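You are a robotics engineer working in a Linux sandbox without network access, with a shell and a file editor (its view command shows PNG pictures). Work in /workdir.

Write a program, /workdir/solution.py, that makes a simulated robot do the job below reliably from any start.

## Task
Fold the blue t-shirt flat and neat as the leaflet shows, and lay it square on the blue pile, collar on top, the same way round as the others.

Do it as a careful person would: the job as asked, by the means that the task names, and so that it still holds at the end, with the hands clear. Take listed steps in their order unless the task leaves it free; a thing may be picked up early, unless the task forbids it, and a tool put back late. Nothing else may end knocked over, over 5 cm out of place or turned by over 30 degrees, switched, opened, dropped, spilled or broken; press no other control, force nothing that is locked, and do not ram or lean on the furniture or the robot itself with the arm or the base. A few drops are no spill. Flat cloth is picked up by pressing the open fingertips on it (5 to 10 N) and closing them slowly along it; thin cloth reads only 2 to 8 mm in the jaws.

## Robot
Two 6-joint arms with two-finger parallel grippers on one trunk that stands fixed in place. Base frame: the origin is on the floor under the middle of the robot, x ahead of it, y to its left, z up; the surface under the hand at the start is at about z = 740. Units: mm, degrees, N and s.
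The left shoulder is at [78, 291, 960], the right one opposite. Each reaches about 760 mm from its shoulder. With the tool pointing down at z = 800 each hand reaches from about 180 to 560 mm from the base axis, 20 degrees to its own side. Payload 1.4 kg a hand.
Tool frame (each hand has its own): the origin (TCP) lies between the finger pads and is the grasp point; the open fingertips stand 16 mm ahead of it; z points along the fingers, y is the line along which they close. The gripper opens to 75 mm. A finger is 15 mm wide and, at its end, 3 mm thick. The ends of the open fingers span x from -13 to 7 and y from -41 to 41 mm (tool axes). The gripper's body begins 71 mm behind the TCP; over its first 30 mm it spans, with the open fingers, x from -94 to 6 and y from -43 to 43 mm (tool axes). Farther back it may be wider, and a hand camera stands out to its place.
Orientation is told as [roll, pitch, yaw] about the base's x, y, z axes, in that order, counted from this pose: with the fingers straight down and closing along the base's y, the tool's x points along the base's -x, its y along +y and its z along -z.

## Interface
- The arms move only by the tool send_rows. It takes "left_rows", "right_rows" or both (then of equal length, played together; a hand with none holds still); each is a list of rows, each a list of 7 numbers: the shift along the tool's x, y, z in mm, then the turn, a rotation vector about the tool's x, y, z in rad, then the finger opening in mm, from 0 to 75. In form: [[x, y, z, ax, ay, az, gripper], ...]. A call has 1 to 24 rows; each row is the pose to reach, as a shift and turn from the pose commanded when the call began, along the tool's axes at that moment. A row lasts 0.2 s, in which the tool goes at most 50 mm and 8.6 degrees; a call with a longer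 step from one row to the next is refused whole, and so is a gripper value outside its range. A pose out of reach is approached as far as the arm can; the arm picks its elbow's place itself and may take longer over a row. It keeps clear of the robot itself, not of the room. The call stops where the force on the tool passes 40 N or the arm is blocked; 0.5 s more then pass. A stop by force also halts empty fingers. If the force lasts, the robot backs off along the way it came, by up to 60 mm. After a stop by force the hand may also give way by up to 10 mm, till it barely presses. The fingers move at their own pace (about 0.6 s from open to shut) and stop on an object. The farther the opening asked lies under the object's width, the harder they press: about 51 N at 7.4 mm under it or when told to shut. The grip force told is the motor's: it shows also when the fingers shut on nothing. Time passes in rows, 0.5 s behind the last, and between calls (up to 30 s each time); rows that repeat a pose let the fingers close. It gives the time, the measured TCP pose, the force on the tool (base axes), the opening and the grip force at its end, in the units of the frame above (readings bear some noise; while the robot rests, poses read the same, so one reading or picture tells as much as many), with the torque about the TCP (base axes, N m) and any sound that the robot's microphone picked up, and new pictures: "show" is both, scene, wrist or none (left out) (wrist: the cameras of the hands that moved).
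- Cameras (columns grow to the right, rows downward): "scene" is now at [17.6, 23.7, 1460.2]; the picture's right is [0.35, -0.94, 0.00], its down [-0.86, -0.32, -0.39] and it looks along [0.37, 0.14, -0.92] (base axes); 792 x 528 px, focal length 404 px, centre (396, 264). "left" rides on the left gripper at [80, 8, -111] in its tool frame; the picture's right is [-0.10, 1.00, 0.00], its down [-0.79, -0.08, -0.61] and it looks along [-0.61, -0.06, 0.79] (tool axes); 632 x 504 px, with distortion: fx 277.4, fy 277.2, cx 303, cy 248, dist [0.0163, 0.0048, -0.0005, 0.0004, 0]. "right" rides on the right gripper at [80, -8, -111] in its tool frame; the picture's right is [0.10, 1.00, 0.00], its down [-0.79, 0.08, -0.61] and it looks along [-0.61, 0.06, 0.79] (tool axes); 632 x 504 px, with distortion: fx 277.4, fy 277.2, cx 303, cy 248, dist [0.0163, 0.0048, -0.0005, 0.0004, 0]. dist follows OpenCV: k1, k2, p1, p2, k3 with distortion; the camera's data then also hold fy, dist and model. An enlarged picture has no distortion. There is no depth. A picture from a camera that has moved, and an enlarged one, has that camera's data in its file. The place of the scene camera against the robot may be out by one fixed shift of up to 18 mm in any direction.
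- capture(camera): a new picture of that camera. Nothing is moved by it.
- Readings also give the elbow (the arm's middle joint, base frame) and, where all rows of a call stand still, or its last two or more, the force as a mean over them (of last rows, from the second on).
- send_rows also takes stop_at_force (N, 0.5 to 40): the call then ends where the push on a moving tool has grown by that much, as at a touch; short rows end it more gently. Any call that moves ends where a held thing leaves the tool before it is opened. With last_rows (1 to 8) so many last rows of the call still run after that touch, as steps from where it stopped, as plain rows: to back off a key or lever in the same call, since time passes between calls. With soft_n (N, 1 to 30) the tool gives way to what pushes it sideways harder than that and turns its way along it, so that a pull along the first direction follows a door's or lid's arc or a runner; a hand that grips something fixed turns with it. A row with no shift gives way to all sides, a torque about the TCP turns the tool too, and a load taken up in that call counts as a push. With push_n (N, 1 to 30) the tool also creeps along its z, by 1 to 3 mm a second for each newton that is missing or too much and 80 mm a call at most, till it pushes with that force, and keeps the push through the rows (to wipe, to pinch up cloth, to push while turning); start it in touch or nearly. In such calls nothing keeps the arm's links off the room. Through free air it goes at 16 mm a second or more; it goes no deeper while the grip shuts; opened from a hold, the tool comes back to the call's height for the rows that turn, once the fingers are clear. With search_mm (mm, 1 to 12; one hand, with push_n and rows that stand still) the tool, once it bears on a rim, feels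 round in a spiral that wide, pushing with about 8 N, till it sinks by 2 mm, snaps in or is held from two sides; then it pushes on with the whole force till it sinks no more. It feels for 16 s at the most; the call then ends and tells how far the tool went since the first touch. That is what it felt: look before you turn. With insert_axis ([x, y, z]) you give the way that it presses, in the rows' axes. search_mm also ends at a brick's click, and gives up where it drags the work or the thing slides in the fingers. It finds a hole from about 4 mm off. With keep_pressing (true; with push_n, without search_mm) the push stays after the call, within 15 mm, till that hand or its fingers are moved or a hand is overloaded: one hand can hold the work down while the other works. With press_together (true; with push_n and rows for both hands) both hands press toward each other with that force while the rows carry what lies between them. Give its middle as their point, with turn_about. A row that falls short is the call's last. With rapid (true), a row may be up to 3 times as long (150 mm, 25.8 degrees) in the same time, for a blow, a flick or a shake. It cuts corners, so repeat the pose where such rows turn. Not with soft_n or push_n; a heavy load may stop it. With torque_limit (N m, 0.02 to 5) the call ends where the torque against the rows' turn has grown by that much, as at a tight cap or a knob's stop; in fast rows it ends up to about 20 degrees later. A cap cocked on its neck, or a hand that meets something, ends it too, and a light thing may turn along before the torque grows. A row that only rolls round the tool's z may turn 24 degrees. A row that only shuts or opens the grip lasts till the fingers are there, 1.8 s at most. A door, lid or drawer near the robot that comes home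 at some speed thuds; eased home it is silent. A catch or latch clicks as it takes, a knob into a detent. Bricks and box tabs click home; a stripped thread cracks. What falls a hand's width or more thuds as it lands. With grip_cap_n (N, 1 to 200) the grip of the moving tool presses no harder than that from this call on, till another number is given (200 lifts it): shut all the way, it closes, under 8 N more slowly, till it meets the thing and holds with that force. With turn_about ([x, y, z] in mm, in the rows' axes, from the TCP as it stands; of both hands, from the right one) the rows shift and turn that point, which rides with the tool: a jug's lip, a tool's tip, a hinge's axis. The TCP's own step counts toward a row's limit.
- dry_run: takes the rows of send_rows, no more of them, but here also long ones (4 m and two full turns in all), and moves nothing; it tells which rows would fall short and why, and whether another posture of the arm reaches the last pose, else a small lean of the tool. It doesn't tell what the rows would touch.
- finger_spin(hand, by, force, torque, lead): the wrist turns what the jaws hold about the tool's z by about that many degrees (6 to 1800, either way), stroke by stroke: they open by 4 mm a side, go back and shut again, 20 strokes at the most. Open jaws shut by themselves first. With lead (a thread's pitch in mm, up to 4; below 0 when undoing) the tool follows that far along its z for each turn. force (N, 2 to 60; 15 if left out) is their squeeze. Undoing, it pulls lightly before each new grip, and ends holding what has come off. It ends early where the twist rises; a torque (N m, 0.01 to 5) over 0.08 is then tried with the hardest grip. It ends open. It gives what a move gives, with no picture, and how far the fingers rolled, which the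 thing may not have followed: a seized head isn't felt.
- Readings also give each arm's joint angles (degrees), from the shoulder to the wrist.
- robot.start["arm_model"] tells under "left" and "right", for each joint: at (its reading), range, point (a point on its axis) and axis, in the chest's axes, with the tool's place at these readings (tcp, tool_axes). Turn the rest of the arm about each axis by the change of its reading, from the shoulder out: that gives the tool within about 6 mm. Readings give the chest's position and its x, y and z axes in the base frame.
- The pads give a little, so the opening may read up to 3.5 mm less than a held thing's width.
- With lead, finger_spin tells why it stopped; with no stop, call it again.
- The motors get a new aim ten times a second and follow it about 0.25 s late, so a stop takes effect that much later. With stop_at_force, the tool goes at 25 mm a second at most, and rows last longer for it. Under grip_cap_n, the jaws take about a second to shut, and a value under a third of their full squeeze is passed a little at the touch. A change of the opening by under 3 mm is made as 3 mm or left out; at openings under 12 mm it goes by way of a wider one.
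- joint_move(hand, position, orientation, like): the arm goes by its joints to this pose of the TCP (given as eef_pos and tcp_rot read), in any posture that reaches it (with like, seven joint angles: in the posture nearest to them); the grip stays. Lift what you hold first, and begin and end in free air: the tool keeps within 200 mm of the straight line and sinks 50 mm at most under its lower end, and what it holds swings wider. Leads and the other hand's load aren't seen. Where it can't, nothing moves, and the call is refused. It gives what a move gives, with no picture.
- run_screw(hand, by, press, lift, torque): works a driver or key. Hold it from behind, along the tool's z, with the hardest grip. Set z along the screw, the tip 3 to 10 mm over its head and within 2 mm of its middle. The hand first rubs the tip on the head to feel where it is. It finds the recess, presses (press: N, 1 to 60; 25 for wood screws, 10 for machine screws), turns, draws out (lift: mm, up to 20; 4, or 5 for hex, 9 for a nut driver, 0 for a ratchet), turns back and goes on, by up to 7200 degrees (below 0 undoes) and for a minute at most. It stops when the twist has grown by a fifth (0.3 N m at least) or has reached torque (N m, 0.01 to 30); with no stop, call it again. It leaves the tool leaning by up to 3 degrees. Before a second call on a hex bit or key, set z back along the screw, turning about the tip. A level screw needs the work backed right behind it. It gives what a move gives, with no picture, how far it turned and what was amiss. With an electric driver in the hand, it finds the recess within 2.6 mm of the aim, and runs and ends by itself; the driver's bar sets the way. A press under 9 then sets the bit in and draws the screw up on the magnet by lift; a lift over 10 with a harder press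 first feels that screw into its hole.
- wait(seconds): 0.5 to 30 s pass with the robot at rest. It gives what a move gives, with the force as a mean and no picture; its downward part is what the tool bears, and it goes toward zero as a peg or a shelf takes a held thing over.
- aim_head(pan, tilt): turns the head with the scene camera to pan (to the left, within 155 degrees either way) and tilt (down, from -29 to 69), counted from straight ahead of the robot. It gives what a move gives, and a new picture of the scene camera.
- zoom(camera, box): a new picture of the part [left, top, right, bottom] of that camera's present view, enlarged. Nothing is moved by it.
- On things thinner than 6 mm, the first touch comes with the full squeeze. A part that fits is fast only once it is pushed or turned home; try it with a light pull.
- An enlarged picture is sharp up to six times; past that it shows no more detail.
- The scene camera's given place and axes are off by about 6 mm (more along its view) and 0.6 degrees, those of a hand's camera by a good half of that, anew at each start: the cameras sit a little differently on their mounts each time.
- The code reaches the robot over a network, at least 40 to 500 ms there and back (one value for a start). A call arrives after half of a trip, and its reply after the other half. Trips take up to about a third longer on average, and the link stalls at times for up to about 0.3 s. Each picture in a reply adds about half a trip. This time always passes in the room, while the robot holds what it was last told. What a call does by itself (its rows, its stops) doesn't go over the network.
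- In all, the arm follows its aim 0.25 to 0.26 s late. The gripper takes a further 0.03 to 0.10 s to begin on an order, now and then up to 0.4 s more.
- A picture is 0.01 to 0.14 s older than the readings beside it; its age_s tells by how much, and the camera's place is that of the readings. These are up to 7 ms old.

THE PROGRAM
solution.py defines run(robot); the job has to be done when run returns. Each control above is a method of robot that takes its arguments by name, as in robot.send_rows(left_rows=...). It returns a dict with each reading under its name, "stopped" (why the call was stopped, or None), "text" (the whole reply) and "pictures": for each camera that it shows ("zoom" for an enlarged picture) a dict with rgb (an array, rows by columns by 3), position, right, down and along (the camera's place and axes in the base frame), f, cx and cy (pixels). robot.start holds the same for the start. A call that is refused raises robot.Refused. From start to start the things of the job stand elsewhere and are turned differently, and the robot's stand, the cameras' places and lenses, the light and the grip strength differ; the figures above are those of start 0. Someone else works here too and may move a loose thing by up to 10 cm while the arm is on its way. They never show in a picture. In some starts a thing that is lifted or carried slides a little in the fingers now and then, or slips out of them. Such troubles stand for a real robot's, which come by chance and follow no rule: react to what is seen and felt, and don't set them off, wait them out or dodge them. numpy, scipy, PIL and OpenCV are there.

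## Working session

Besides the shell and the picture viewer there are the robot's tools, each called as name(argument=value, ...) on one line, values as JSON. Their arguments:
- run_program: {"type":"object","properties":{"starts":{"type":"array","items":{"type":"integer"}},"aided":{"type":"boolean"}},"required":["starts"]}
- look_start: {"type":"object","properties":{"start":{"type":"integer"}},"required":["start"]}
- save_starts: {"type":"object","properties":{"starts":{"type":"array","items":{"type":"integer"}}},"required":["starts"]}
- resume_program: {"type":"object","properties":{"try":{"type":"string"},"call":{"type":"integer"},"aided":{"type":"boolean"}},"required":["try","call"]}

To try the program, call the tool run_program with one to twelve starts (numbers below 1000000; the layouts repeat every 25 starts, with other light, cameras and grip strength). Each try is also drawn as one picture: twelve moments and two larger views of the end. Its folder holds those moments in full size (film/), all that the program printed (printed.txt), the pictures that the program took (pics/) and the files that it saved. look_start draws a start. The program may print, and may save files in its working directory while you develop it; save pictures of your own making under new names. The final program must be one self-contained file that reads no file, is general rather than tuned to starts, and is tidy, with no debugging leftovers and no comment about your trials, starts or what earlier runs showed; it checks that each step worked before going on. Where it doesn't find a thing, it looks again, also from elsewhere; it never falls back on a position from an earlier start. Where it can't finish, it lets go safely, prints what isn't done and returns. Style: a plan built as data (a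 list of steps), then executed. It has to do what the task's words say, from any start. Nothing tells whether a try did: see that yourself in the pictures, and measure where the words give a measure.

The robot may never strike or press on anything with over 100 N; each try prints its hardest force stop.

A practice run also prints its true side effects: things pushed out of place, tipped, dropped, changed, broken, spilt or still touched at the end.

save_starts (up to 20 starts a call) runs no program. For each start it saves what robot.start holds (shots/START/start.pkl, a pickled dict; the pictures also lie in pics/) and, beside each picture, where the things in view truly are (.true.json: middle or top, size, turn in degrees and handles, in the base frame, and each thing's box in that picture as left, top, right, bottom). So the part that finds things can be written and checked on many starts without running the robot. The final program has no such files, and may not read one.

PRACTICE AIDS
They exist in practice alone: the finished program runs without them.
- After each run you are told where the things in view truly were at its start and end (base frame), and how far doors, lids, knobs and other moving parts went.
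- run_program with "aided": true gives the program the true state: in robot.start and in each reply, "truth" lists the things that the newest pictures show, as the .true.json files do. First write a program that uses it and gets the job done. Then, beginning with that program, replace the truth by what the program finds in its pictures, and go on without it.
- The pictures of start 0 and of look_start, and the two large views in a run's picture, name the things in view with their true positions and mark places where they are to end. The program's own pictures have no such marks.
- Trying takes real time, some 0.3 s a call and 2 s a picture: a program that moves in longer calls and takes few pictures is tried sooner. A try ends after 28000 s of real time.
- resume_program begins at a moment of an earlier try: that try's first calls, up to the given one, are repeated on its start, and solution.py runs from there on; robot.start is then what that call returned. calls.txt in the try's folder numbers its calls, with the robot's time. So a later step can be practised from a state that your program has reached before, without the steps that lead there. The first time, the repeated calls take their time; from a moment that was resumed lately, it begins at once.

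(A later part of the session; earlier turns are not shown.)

```bash
cd /workdir/src; cat b_see.py
```

```text
# ---------------------------------------------------------------- the shirt's shape

class Spot:
    """A place on the table with a direction: u runs from hem to collar, v to the left of that."""

    def __init__(self, point, angle):
        self.point, self.angle = vec(point[0], point[1], TABLE), float(angle)
        self.u, self.v = heading(angle), heading(angle + 90)

    def at(self, u, v=0.0, z=0.0):
        return self.point + sum(np.multiply.outer(*pair) for pair in ((u, self.u), (v, self.v), (z, UP)))

    def moved(self, u, v=0.0, by=0.0):
        return Spot(self.at(u, v), self.angle + by)

    def local(self, point):
        return (point - self.point) @ self.u, (point - self.point) @ self.v

    def near(self, other, distance, angle):
        return np.linalg.norm(self.point - other.point) < distance and abs(wrap(self.angle - other.angle)) < angle

    def corners(self, u, v, z=0.0):
        return self.at(*grid([-u, u], [-v, v], [0, z]))

    def __repr__(self):  # DEV
        return f"Spot(({self.point[0]:.1f},{self.point[1]:.1f}),{self.angle:.1f})"  # DEV


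def polyline(corners, step=8.0):
    corners = np.array(corners, float)
    return np.concatenate([np.linspace(a, b, int(np.linalg.norm(b - a) / step) + 1, endpoint=False)
                           for a, b in zip(corners, corners[1:])])


NECK = 434.0                        # from the hem to the back of the neck
LEFT_HALF = polyline([(0, 0), (0, 166), (260, 165), (247, 200), (337, 256), (404, 137), (431, 72),
                      (445, 52), (436, 30), (NECK, 0)], 4)
OUTLINE = np.r_[LEFT_HALF, LEFT_HALF * (1, -1)][::2]
COLLAR = OUTLINE[(OUTLINE[:, 0] > 400) & (abs(OUTLINE[:, 1]) < 75)]
BLUE, YELLOW, RED, WHITE = range(4)
PRINT = np.array([(u, v + middle, ink) for ink, middle in ((YELLOW, 41), (RED, 0), (WHITE, -41))
                  for u in (-16, -6, 6, 16) for v in (-13, 0, 13)]
                 + [(u, v, YELLOW) for u in (34, 42) for v in (-40, 0, 40)]
                 + [(u, v + side, BLUE) for u in (27, 38) for v in (-40, 0, 40) for side in (-14, 14)]
                 + [(-24, v, BLUE) for v in range(-50, 51, 20)]
                 + [(u, v, BLUE) for u in (-12, 0, 12) for v in (-65, 65)], float)
PILE = (115.0, 95.0, 42.0)          # half length, half width and height
THICK = 24.0                        # of the folded shirt at its print
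PRINT_TO_PILE = 48.0                # from the print of the top shirt to the pile's middle


# ---------------------------------------------------------------- seeing

def project(cam, points):
    d = points - cam["position"]
    depth = np.maximum(d @ cam["along"], 1.0)
    return np.stack([cam["cx"] + cam["f"] * (d @ cam["right"]) / depth,
                     cam["cy"] + cam["f"] * (d @ cam["down"]) / depth], -1)


def cast(cam, pixels, z):
    """Where the rays through these pixels meet the height z."""
    rays = (cam["along"] + (pixels[..., :1] - cam["cx"]) / cam["f"] * cam["right"]
            + (pixels[..., 1:] - cam["cy"]) / cam["f"] * cam["down"])
    return cam["position"] + rays * ((z - cam["position"][2]) / rays[..., 2:])


def blue(rgb):
    c = cv2.GaussianBlur(rgb.astype(np.float32), (0, 0), 0.8)
    return (c[..., 2] - c[..., 0]) / (c[..., 2] + c[..., 0] + 25) > 0.06


def opened(mask, size):
    return cv2.morphologyEx(mask.astype(np.uint8), cv2.MORPH_OPEN, np.ones((size, size)))


def rim(mask):
    return mask - cv2.erode(mask, np.ones((3, 3), np.uint8))


def nearness(mask, reach):
    return np.maximum(1 - cv2.distanceTransform(1 - mask, cv2.DIST_L2, 3) / reach, 0)


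def outlines(mask):
    return cv2.findContours(mask, cv2.RETR_EXTERNAL, cv2.CHAIN_APPROX_NONE)[0]


class View:
    """A picture redrawn as seen from above at one height; pixel [i, j] is i mm ahead, j to the left."""

    CORNER, SIZE = vec(100, -560, 0), (760, 1300)

    def __init__(self, cam, height):
        self.cam, self.z = cam, TABLE + height
        lens = np.array([[cam["f"], 0, cam["cx"]], [0, cam["f"], cam["cy"]], [0, 0, 1]], float)
        plane = np.c_[vec(0, 1, 0), vec(1, 0, 0), self.CORNER + self.z * UP - cam["position"]]
        warp = lens @ np.array([cam["right"], cam["down"], cam["along"]]) @ plane
        self.rgb = cv2.warpPerspective(cam["rgb"], warp, self.SIZE[::-1], flags=cv2.INTER_LINEAR | cv2.WARP_INVERSE_MAP)
        mask = opened(blue(self.rgb), 3)
        self.blue = mask > 0
        self.cloth = cv2.drawContours(mask, outlines(mask), -1, 1, -1)
        self.hidden_to = cast(cam, project(cam, vec(PLATE[1][0], 0, PLATE[1][2])), self.z)[0] + 10

    def index(self, points):
        ij = np.clip(np.rint(points - self.CORNER)[..., :2], 0, np.array(self.SIZE) - 1).astype(int)
        return ij[..., 0], ij[..., 1]

    def shadow(self, corners):
        """The part of the view that a body with these corners covers."""
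        seen = cast(self.cam, project(self.cam, corners), self.z) - self.CORNER
        return cv2.convexHull(seen[:, 1::-1].astype(np.int32))

    def without(self, pile, margin=12, low=0, high=PILE[2]):
        cv2.fillConvexPoly(self.cloth, self.shadow(pile.corners(PILE[0] + margin, PILE[1] + margin, high - low) + low * UP), 0)
        return self

    def piece(self):
        """Outline of the largest piece of cloth, or None."""
        found = max(outlines(self.cloth), key=cv2.contourArea, default=None)
        if found is None or cv2.contourArea(found) < 20000:
            return None
        return self.CORNER + np.c_[found[:, 0, ::-1], np.full(len(found), TABLE)]

    def reach(self, starts, direction, limit=480):
        """How far the cloth goes on from each start."""
        on = self.cloth[self.index(starts[..., None, :] + np.arange(limit)[:, None] * direction)]
        return on.argmin(-1) - 0.5

    def band(self, spot, stations):
        """The spot, set on the middle line of a band of cloth, and the band's widths at these stations."""
        for _ in range(2):
            left, right = (self.reach(spot.at(stations), s * spot.v) for s in (1, -1))
            slope, offset = np.polyfit(stations, (left - right) / 2, 1)
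            spot = spot.moved(0, offset, np.degrees(np.arctan(slope)))
        return spot, left + right

    def collar_signs(self, spots):
        """How much the packet's end ahead of each spot looks like the collar: an uneven edge with seams behind it."""
        level, across = np.log(self.rgb[..., 2].astype(np.float32) + 10), np.arange(-70.0, 71, 2)
        seams = np.maximum(cv2.GaussianBlur(level, (0, 0), 3) - cv2.GaussianBlur(level, (0, 0), 1.2) - 0.012, 0)
        seams *= cv2.erode(self.cloth, np.ones((13, 13)))
        signs = []
        for spot in spots:
            edge = self.reach(spot.at(0, across), spot.u)
            uneven = np.std(edge - np.polyval(np.polyfit(across, edge, 2), across))
            signs.append(uneven * (0.5 + 1000 * seams[self.index(spot.at(*grid(range(50, 115), across[8:-8])))].mean()))
        return np.array(signs)

    def match(self, score, marks, guess, reach, swing, turn_step=3.0):
        """The spot near the guess where the marks (u, v, layer) gather the most score, and its mean."""
        layer, step = marks[:, 2].astype(int), 6.0
        for _ in range(4):
            dx, dy = grid(*[np.arange(-np.ceil(reach / step), np.ceil(reach / step) + 1) * step] * 2)
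            shifts, best = np.c_[dx, dy, 0 * dx], (-np.inf, None)
            for by in np.arange(-swing, swing + 1e-6, turn_step or 1):
                spot = guess.moved(0, 0, by)
                total = score[(layer, *self.index(spot.at(marks[:, 0], marks[:, 1]) + shifts[:, None]))].mean(1)
                if total.max() > best[0]:
                    best = (total.max(), Spot(spot.point + shifts[total.argmax()], spot.angle))
            guess, reach, swing, step, turn_step = best[1], 1.5 * step, 1.6 * turn_step, step / 2.5, turn_step / 2.5
        return guess, best[0]

    def match_outline(self, outline, guess, reach=60, swing=15, turn_step=3.0):
        edge = rim(self.cloth)
        edge[:max(int(self.hidden_to - self.CORNER[0]), 0)] = 0
        return self.match(nearness(edge, 9)[None], np.c_[outline, np.zeros(len(outline))], guess, reach, swing, turn_step)

    def match_edge(self, points, reach=28):
        """The least shift that lays these points on a border between cloth and bare table, and the share that fit."""
        _, g, b = np.moveaxis(cv2.GaussianBlur(self.rgb.astype(np.float32), (0, 0), 0.8), -1, 0)
        edge = rim(opened(b - g > 0.04 * g + 1, 3))
        lit, shaded = opened((g - b > 0.15 * g + 12) | (g > 235), 3), opened(g - b > 0.14 * g, 3)
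        near = np.maximum(nearness(edge & cv2.dilate(lit, np.ones((13, 13))), 5),
                          nearness(edge & cv2.dilate(shaded, np.ones((17, 17))), 5) / 2)
        shifts = np.stack(grid(*[np.arange(-reach, reach + 1.0)] * 2, [0]), -1)
        fit = near[self.index(points + shifts[:, None])].mean(1)
        best = np.argmax(fit - 0.002 * abs(shifts).sum(1))
        return shifts[best], fit[best]

    def inks(self):
        r, g, b = np.moveaxis(cv2.GaussianBlur(self.rgb.astype(np.float32), (0, 0), 1.0), -1, 0)
        inked = (cv2.morphologyEx(self.cloth, cv2.MORPH_CLOSE, np.ones((25, 25))) > 0) & ~self.blue & (r > 90)
        glare = (b[inked] > 248).sum() > 600        # an overexposed picture shows red as pink
        red = inked & (r - g > np.maximum((0.07 if glare else 0.17) * r, (g - b) / 2))
        yellow = inked & (g - b > np.maximum(0.2 * r, r - g))
        layers = [self.blue, yellow, red, inked & ~red & ~yellow]
        return np.array([cv2.GaussianBlur(m.astype(np.float32), (0, 0), 3.0) for m in layers])

    def match_print(self, guess, reach, swing):
        """The three coloured blocks on the chest: the middle of the red one."""
        return self.match(self.inks(), PRINT, guess, reach, swing)

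    def find_print(self):
        """The same, wherever it lies."""
        inks = self.inks()
        centres = cv2.connectedComponentsWithStats(opened(inks[RED] > 0.5, 9))[3][1:]
        found = [self.match(inks, PRINT, Spot(self.CORNER[:2] + c[::-1], 0), 12, 180) for c in centres]
        return max(found, key=lambda f: f[1], default=(None, 0))


def camera(picture, error=0.0):
    cam = {key: np.asarray(picture[key]) for key in ("rgb", "right", "down", "along", "f", "cx", "cy")}
    return {**cam, "position": np.array(picture["position"], float) - error}


def mount_error(cam, tip, axes, gap, reach=28):
    """By how many pixels a hand's camera shows its own open fingertips off their place."""
    errors = []
    for side in (1, -1):
        place = project(cam, tip + axes @ vec(7, side * (gap / 2 + 1.5), 0))
        column, row = place.astype(int) - reach
        seen = cam["rgb"][row:row + 3 * reach, column:column + 2 * reach]
        level = np.where(blue(seen), 255, seen.max(-1))
        dark = opened(level < 2 * max(np.percentile(level, 8), 25), 3)
        finger = max(outlines(dark), key=cv2.contourArea, default=np.zeros((1, 1, 2)))[:, 0]
        errors.append(finger[finger[:, 1] < finger[:, 1].min() + 2].mean(0) + (column, row) - place)
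    log("mount", *errors)  # DEV
    return np.mean(errors, 0) * (np.linalg.norm(errors[0] - errors[1]) < 14)


class Eyes:
    """The cameras, with their places corrected by where they see the fingers."""

    def __init__(self, robot, arms):
        self.robot, self.arms, self.error, self.whole = robot, arms, np.zeros(3), None
        self.head_poses = cycle([(12, 64), (25, 58), (0, 58)])
        if robot.start["clock"] > 1: self.mounts = None; return  # DEV
        self.mounts = {h: mount_error(camera(robot.start["pictures"][h]), *arms.measured(h), arms.gap[h]) for h in HANDS}

    def corrected(self, picture):
        return camera(picture, self.error)

    def from_hand(self, hand, picture, height):
        cam = camera(picture)
        cam["cx"], cam["cy"] = self.mounts[hand] + (cam["cx"], cam["cy"])
        return View(cam, height)

    def look_elsewhere(self):
        pan, tilt = next(self.head_poses)
        self.whole = self.robot.aim_head(pan=pan, tilt=tilt)["pictures"]["scene"]

    def zoom(self, points):
        """An enlarged picture that takes in these points."""
        pixels, size = project(self.corrected(self.whole), points), np.array(self.whole["rgb"].shape[1::-1])
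        half = min((np.ptp(pixels, axis=0) / size).max(), 1.0) * size / 2
        middle = np.clip((pixels.min(0) + pixels.max(0)) / 2, half, size - half)
        box = [int(round(edge)) for edge in np.r_[middle - half, middle + half]]
        return self.robot.zoom(camera="scene", box=box)["pictures"]["zoom"]

    def view(self, points, height):
        return View(self.corrected(self.zoom(points)), height)

    def fingertip_error(self, tip, axes):
        """How far from its reading a shut fingertip is seen, where it stands out against blue cloth."""
        cam = self.corrected(self.zoom(Spot(tip, 0).corners(55, 55) + (tip[2] - TABLE) * UP))
        rows, columns = np.nonzero(opened(~blue(cam["rgb"]), 5))
        seen = cast(cam, np.c_[columns, rows], tip[2]) - tip
        along = tip - cast(cam, project(cam, tip - 10 * axes[:, 2]), tip[2])
        seen = seen[np.linalg.norm(seen, axis=1) < 45]
        depth = seen @ along / np.linalg.norm(along)
        if len(seen) < 500 or depth.max() > 38:
            return None
        return seen[depth > depth.max() - 2].mean(0) + vec(4.5, 1.7, 0)    # the edge that shows is the near one
```

```bash
cd /workdir/src; sed -n 1,330p c_job.py
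```

```text
# ---------------------------------------------------------------- the job

PARK = {h: (vec(130, 520 * SIDE[h], 965), ori(60 * SIDE[h])) for h in HANDS}
WORK_AREA = Spot((465, 100), 0).corners(295, 500)
GYRATION = 120.0                    # mean radius at which the table bears the pile
PACKET_Y, LANDING_Y = -75.0, 175.0  # where packet and pile lie side by side for both hands
SPREAD = {"sleeve": (330, 226), "hem": (20, 133)}       # (u, v) of the pinches on a side that lies spread out
CREASES = {"sleeve": 96.0, "hem": 90.0}                 # the v at which a side is folded
HALF_WIDTHS = {"sleeve": 88.0, "hem": 88.0}             # what should come of that
TRIES = 4


class Grip(namedtuple("Grip", "point inward opening axes")):
    """A pinch: where the inner finger stands, the way from the outer finger to it, the opening, the tool's axes."""

    def middle(self, height):
        return self.point - self.inward * self.opening / 2 + height * UP

    def lookout(self, height):
        """Over the pinch, but so far ahead that the hand's camera sees past the robot's stand."""
        short = PLATE[1][0] + 22 - (self.middle(0) + self.axes @ CAMERA_IN_TOOL)[0]
        return self.middle(height) + (np.clip(short, 0, 30), 0, 0)

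    def leaning(self, by):
        """The same with the outer finger lower, so that it bears on the cloth and gathers it."""
        return self._replace(axes=turn(np.cross(self.inward, UP), by) @ self.axes)


def glide(start, goal):
    """Spots along the steady bend that leads from the start to the goal."""
    by = wrap(goal.angle - start.angle)
    chord = goal.point - start.point
    share = np.linspace(0, 1, int(np.linalg.norm(chord) / 15) + 2)
    length = share * np.sinc(share * by / 360) / np.sinc(by / 360)
    return [Spot(start.point + turn(UP, (s - 1) * by / 2) @ chord * k, start.angle + s * by) for s, k in zip(share, length)]


def push_line(start, goal):
    """For pushing the pile along that bend: the heading into the side to push on, the push's skew, and its place."""
    by = wrap(goal.angle - start.angle)
    u, v = start.moved(0, 0, by / 2).local(goal.point)
    side = 90 * round(np.degrees(np.arctan2(v, u)) / 90)
    skew = np.arctan2(v, u) - np.radians(side)
    lever = GYRATION**2 * np.radians(by) / max(np.hypot(u, v), 1)
    return side, np.degrees(skew), -(lever + PILE[side // 90 % 2] * np.sin(np.clip(skew, -0.2, 0.2)))


class Job:
    def __init__(self, robot):
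        self.arms = Arms(robot)
        self.eyes = Eyes(robot, self.arms)
        self.picture = None                         # of the whole work area
        self.shirt = None                           # at the hem's middle
        self.first_hem = self.first_side = None     # the hem's x as found, and the side that is folded first
        self.loose = SPREAD                         # what is still to fold in on the present side
        self.creases = dict(CREASES)                # the v at which it is folded
        self.outline = OUTLINE                      # (u, v) round the shirt, later round the packet
        self.packet = self.length = None            # at its middle
        self.pile = self.home = None                # at its middle: now, and where it belongs
        self.top, self.print_to_pile = PILE[2], (PRINT_TO_PILE, 0, 0)
        self.attempt = 0                            # at the present step

    # ------------------------------------------------------------ finding things

    def survey(self):
        self.arms.travel(PARK)
        self.eyes.look_elsewhere()
        self.picture = self.eyes.zoom(WORK_AREA)

    def locate(self):
        cam = self.eyes.corrected(self.picture)
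        mark, score = View(cam, self.top).find_print()
        log("pile", mark, score)  # DEV
        if score < 0.5:
            return False
        self.set_pile(mark.moved(*self.print_to_pile))
        view = View(cam, 2).without(self.pile)
        piece = view.piece()
        if piece is None:
            return False
        self.shirt, score = view.match_outline(OUTLINE, Spot((piece.min(0) + piece.max(0)) / 2, 0).moved(-NECK / 2))
        log("shirt", self.shirt, score)  # DEV
        self.first_hem, self.first_side = self.shirt.point[0], -1 if self.shirt.point[1] > 0 else 1
        frame = turn(vec(0, 1, 0), 30)      # the leaflet leans back behind the shirt's left shoulder
        self.arms.obstacles["leaflet"] = (self.shirt.at(NECK - 20, 395) + frame @ vec(50, 0, 150), frame, vec(50, 300, 160))
        return score > 0.4

    def set_pile(self, spot):
        self.pile = spot
        self.arms.obstacles["pile"] = (spot.point, turn(UP, spot.angle), vec(*PILE[:2], self.top))

    def calibrate(self):
        """Set the camera's height by the shirt's size, and its place by the fingertips held over the shirt."""
        view = View(self.eyes.corrected(self.picture), 2)
        scale = max(np.arange(0.955, 1.046, 0.005), key=lambda s: view.match_outline(OUTLINE * s, self.shirt, 8, 1)[1])
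        self.eyes.error[2] += (view.cam["position"][2] - view.z) * (1 - 1 / scale)
        for ahead in (430, 460, 400):
            tips = {h: self.shirt.at(ahead - self.shirt.point[0], 70 * SIDE[h]) for h in HANDS}
            tips = {h: p + (view.cam["position"] - p) * 0.105 for h, p in tips.items()}
            axes = {h: turn(vec(0, 1, 0), 12) @ ori(-90 * SIDE[h], 35) for h in HANDS}
            self.arms.travel({h: (tips[h], axes[h]) for h in HANDS}, dict.fromkeys(HANDS, 0))
            errors = [e for h in HANDS if (e := self.eyes.fingertip_error(*self.arms.measured(h))) is not None]
            log("scale", scale, "tips", errors)  # DEV
            if len(errors) == 2 and np.linalg.norm(errors[0] - errors[1]) < 32:
                self.eyes.error += np.mean(errors, 0)
                return
        print("The fingertips were not seen clearly; going on with the camera's given place.")

    def look(self, spot, half_length, half_width, height):
        """Take the arms out of the way and look at the cloth about this spot."""
        self.arms.travel(PARK)
        for area in (spot.corners(half_length, half_width), WORK_AREA, WORK_AREA):
            view = self.eyes.view(area, height).without(self.pile)
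            if view.piece() is not None:
                return view
            self.eyes.look_elsewhere()
        raise Failed("the shirt is not in sight")

    def seen_pile(self):
        """Where the print on its top shirt shows the pile to be, or None."""
        view = self.eyes.view(self.pile.corners(250, 250), self.top)
        mark, score = view.match_print(self.pile.moved(*-np.array(self.print_to_pile)), 120, 45)
        log("pile", mark.moved(*self.print_to_pile), score)  # DEV
        return mark.moved(*self.print_to_pile) if score > 0.55 else None

    def find_pile(self):
        self.arms.travel(PARK)
        for _ in range(TRIES):
            if spot := self.seen_pile():
                return self.set_pile(spot)
            self.eyes.look_elsewhere()
        raise Failed("the pile is not in sight")

    def pile_moved(self):
        """A glance past the arms: True if the pile is not where it was."""
        spot = self.seen_pile()
        moved = spot is not None and not spot.near(self.pile, 15, 8)
        if moved:
            self.set_pile(spot)
        return moved

    def find_packet(self, trust=2.0):
        """Measure the folded shirt on the table; the way it is thought to point counts so many times more."""
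        view = self.look(self.packet, 230, 230, 20)
        piece = view.piece()
        middle, _, angle = cv2.minAreaRect(piece[:, :2].astype(np.float32))
        spots = [Spot(middle, self.packet.angle + wrap(angle - self.packet.angle, 90) + by) for by in (0, 90, 180, -90)]
        log("signs", view.collar_signs(spots))  # DEV
        spot = spots[np.argmax(view.collar_signs(spots) * (trust, 1, 1, 1))]
        spot, widths = view.band(spot, np.linspace(-80, 60, 11))
        across = spot.at(0, np.linspace(-60, 60, 13))
        fold, collar = np.median(view.reach(across, -spot.u)), view.reach(across, spot.u).max()
        self.length = fold + collar - P("LB", 6)
        self.packet = spot.moved(self.length / 2 - fold)
        self.outline = np.c_[self.packet.local(piece[::4])]
        log("packet", self.packet, "length", self.length, widths)  # DEV
        if widths.max() > 235 or not 170 < self.length < 270:
            raise Failed("the shirt does not lie folded to the size of the pile")

    # ------------------------------------------------------------ taking and leaving cloth

    def grip_at(self, hand, point, inward, opening, leans, spread, ahead, other=None):
        """The roomiest pinch that closes within the spread of the inward heading and points about so far ahead."""
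        off, flip, tilt, lean = grid(np.arange(-spread, spread + 1, 5.0), [-90, 90], np.arange(-35, 38, 5.0), leans)
        ways = np.array([heading(inward + a) for a in off])
        axes = turn(np.cross(ways, UP) * lean[:, None], 1) @ ori(inward + off + flip, tilt)
        eye = axes @ CAMERA_IN_TOOL     # the stand must not hide the fingertips from the hand's camera
        hidden = PLATE[1][0] - point[0] + 18 - eye[:, 0] * np.minimum(85 / eye[:, 2], 1)
        middle = point - ways * opening / 2
        away = (point - arm_base(hand)) * (1, 1, 0)     # the cloth may prove to lie a little farther off
        tips = np.stack([middle - 4 * UP, point - 4 * UP + 0 * ways, middle + 50 * UP,
                         middle + 18 * away / np.linalg.norm(away) + 25 * UP], 1)
        balls = other and posture(OTHER[hand], np.array([other.point] * 2 + [other.lookout(30)] * 2), other.axes)[2]
        cost = (abs(off) + 0.3 * abs(tilt * np.sign(axes[:, 0, 0]) + ahead) + 25 * (axes[:, 0, 0] > 0)
                + 3 * (max(leans) - lean) + 500 * (hidden > 8) + 0.5 * np.maximum(hidden + 15, 0))
        i, room = self.arms.choose(hand, tips, np.repeat(axes[:, None], 4, 1), cost, balls)
        log("grip", hand, point, "off", off[i], "yaw", inward + off[i] + flip[i], "tilt", tilt[i], "lean", lean[i], "gap", other and round(arm_gap(posture(hand, point, axes[i])[2], balls[0])), "room", round(room))  # DEV
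        return Grip(point, ways[i], opening, axes[i])

    def sight(self, hand, grip, picture, outline, height):
        """The pinch moved to where the hand's own picture shows the cloth, but clear of the robot's stand."""
        near = outline[np.linalg.norm(outline - grip.point, axis=1) < 105]
        offset, score = self.eyes.from_hand(hand, picture, height).match_edge(near) if len(near) else (None, 0)
        log("sighted", hand, offset, score, "h", height)  # DEV
        _D.setdefault("sights", []).append((hand, grip.point, outline, height, picture, self.eyes.mounts)); _pk.dump(_D["sights"], open("sights.pkl", "wb"))  # DEV
        if score < 0.12:
            raise Missed("the cloth's edge is not where it was seen")
        offsets = offset + np.outer(np.arange(0, 25, 2), (1, 0, 0))
        room = self.arms.slack(hand, grip.middle(-4) + offsets, grip.axes)[0]
        return grip._replace(point=grip.point + offsets[np.argmax(room >= min(room.max() - 2, 3))])

    def set_down(self, grips, thickness, force):
        """Press the open fingertips on the cloth."""
        arms = self.arms
        heights = (thickness + 14, thickness + 14, 8 + thickness / 5)
        arms.move({h: [(g.middle(z + arms.droop(h, g.opening)), g.axes, g.opening) for z in heights] for h, g in grips.items()})
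        arms.press(grips, force)

    def close(self, grips):
        """Draw the outer fingers along the table to the inner ones."""
        arms, shares = self.arms, np.minimum(np.arange(1, 10) / 7, 1)
        ways = {h: g.inward * g.opening / 2 + (arms.droop(h, 0) - arms.droop(h, g.opening)) * UP for h, g in grips.items()}
        ends = {h: arms.aim[h][0] + ways[h] for h in grips}
        if not arms.move({h: [(ends[h] - ways[h] * (1 - s), None, g.opening * (1 - s)) for s in shares] for h, g in grips.items()}):
            arms.move({h: [(ends[h] + 2 * UP, None, 0)] for h in grips}, step=4, hold=3)

    def place(self, planned, outline, thickness, force):
        """Set the open fingers on the cloth where the hands' own pictures show it. Gives these pinches."""
        arms = self.arms
        arms.move({h: [(g.lookout(thickness + 16 + arms.droop(h, 75)), g.axes, 75)] * 2 for h, g in planned.items()}, show="wrist")
        pictures = arms.last["pictures"]
        first = {h: self.sight(h, g, pictures[h], outline, 3) for h, g in planned.items()}
        self.set_down(first, thickness, force)
        # The pictures are slanted, so they tell more once the table's height has been felt.
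        grips = {h: self.sight(h, g, pictures[h], outline, arms.ground[h] - TABLE + 1) for h, g in planned.items()}
        if astray := [h for h in grips if np.linalg.norm(grips[h].point - first[h].point) > 4]:
            arms.shift(dict.fromkeys(astray, 22 * UP))
            self.set_down({h: grips[h] for h in astray}, thickness, force)
        return grips

    def hover(self, grips, thickness):
        self.arms.travel({h: (g.lookout(thickness + 50), g.axes) for h, g in grips.items()}, dict.fromkeys(grips, 75))

    def pinch(self, planned, outline, thickness, force=4.5):
        """Take the cloth by its edge. Gives how far from the plan each hand found it."""
        arms, empty, grips = self.arms, list(planned), {}
        self.hover(planned, thickness)
        for lean, more, least in ((0, 0, 1.65), (4, 2.5, 1.65), (-3, 5, 0.8)):
            grips.update(self.place({h: planned[h].leaning(lean) for h in empty}, outline, thickness, force + more))
            self.close({h: grips[h] for h in empty})
            if not (empty := [h for h in empty if not arms.holds(h, least)]):
                return {h: grips[h].point - planned[h].point for h in grips}
            log("MISSED", empty)  # DEV
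            arms.shift(dict.fromkeys(empty, (thickness + 22) * UP), gap=25, hold=1)
        raise Missed("the cloth could not be pinched")

    def play(self, poses, **options):
        """Carry the cloth along {hand: poses}. If one hand loses it, the other lays it back or, late on, goes on."""
        arms = self.arms
        whole = {h: [(*arms.aim[h], None), *path] for h, path in poses.items()}
        played, holding = arms.move(poses, **options), list(filter(arms.holds, poses))
        if len(holding) == len(poses) and played:
            return
        if 0 < len(holding) < len(poses):
            tips = np.array([tip for tip, _, _ in whole[holding[0]]])
            place = np.linalg.norm(tips - arms.aim[holding[0]][0], axis=1).argmin()
            early = place < 0.4 * len(tips) and tips[0, 2] < TABLE + 60
            log("LOST", holding, place, early)  # DEV
            if arms.move({h: path[place::-1] if early else path[place:] for h, path in whole.items()}) and not early:
                return
        raise Missed("the cloth was not carried all the way")

    def carry(self, tips, **options):
        """Carry the pinched cloth along {hand: tips}."""
        self.play(self.arms.course(tips, {h: self.arms.aim[h][1] for h in tips}), **options)

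    def abreast(self, stations, apart):
        """Poses of two hands that face each other and close along u, at stations (spot, height, pitch, give).

        The hands lean away from the robot, by the same angle times each station's give, as far as reach asks."""
        tilts, best = np.arange(10, 56, 5.0), None
        tips = {h: np.array([spot.at(0, v * SIDE[h], z) for (spot, z, *_), v in zip(stations, apart)]) for h in HANDS}
        for lean in range(0, 61, 10):
            axes = {h: np.stack([turn(spot.v, pitch - give * lean) @ ori(np.clip(spot.angle, -14, 20) - 90 * SIDE[h], tilts)
                                 for spot, _, pitch, give in stations], 1) for h in HANDS}
            (left, left_balls), (right, right_balls) = (self.arms.slack(h, tips[h], axes[h]) for h in HANDS)
            room = np.minimum(np.minimum.outer(left.min(-1), right.min(-1)),
                              arm_gap(left_balls[:, None], right_balls).min(-1) - 10)
            merit = np.minimum(room, 12) - 0.1 * (np.add.outer(abs(tilts - 30), abs(tilts - 30)) + lean)
            picks = np.unravel_index(merit.argmax(), merit.shape)
            if best is None or merit.max() > best[0]:
                best = merit.max(), {h: list(zip(tips[h], axes[h][i], repeat(None))) for h, i in zip(HANDS, picks)}
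                note = tilts[list(picks)], lean, round(room[picks])  # DEV
        log("abreast", *note[:2], "room", note[2])  # DEV
        return best[1]

    def let_go(self, sweeps, opening):
        """Open, stroke the pinched part flat and lift the hands off."""
        tips = {h: self.arms.aim[h][0] + (self.arms.droop(h, opening) - self.arms.droop(h, 0)) * UP for h in sweeps}
        self.arms.move({h: [(tips[h], None, opening)] * 2 + [(tips[h] + by, None, None)] for h, by in sweeps.items()}, step=12)
        self.arms.lift(list(sweeps))

    def lay(self, tips, sweeps, opening, wanted=None):
        """Carry the cloth along {hand: tips} and leave it there."""
        count = len(next(iter(tips.values())))
        poses = self.arms.course({h: np.r_[tips[h], [tips[h][-1] + sweeps[h]]] for h in tips},
                                 wanted or {h: self.arms.aim[h][1] for h in tips},
                                 np.minimum(np.arange(1, count + 2) / count, 1))
        self.play({h: poses[h][:-1] for h in poses})
        self.let_go(sweeps, opening)

    def withdraw(self):
        """Put down what is held, open the hands and take them out of the way."""
        arms = self.arms
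        holding = [h for h in HANDS if arms.holds(h) and arms.aim[h][0][2] > TABLE + 90]
        if holding:
            arms.move(arms.course({h: np.linspace(arms.aim[h][0], (*arms.aim[h][0][:2], TABLE + 80), 6)[1:] for h in holding},
                                  {h: arms.aim[h][1] for h in holding}))
        arms.shift(dict.fromkeys(HANDS, 0 * UP), gap=30, hold=2)
        if low := [h for h in HANDS if arms.aim[h][0][2] < TABLE + 110]:
            arms.lift(low, 70)
        arms.travel(PARK)

    # ------------------------------------------------------------ sides and sleeves in

    def fold_side(self, order):
        """One hand takes the sleeve and the other the side by the hem; both lay them over the back."""
        side, shirt = self.first_side * order, self.shirt
        far, near = HANDS[::side]
        inward, outward = shirt.angle - 90 * side, shirt.v * side
        spots = {**SPREAD, **self.loose}
        (u, v), cuff = spots["hem"], shirt.at(*spots["sleeve"] * vec(1, side))
        corner = shirt.at(max(u, 190 - shirt.at(0, v * side)[0]), v * side)
        hem = self.grip_at(near, corner, inward, 34, P("NL", [3]), 20, 0, self.grip_at(far, cuff, inward, 30, [3], 45, 18))
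        parts = {"sleeve": (far, self.grip_at(far, cuff, inward, 30, [3], 45, 18, hem)), "hem": (near, hem)}
        grips = dict(parts[name] for name in self.loose)
        self.hover(grips, 4)
        for h in reversed(grips):       # the hem first: a miss there shifts the cloth
            self.pinch({h: grips[h]}, shirt.at(*self.outline[self.outline[:, 1] * side > 105].T), 4, P("NF", 5.5) if h == near else 5.5)
        # The first side also draws the shirt toward the middle, where both hands reach the second.
        pull = max(np.interp(shirt.point[0], (180, 250), (-5, 20)) - side * shirt.point[1], 0) * (order > 0 and len(grips) > 1)
        t, tips = np.linspace(0, np.pi, P("N", 32) + 1)[1:], {}
        log("folding", self.creases["sleeve"] + 2 * side, self.creases["hem"])  # DEV
        arcs = {far: (2 * (spots["sleeve"][1] - self.creases["sleeve"] - 2 * side), P("HF", 118), 55 if side > 0 else 15),
                near: (2 * (v - self.creases["hem"]), P("HN", 46), 10)}
        for h in grips:
            way, arch, clear = arcs[h]
            height = np.maximum(arch * np.sin(t) + 3 + 12 * t / np.pi, clear * (t < 1.5) * (pull > 8))
```

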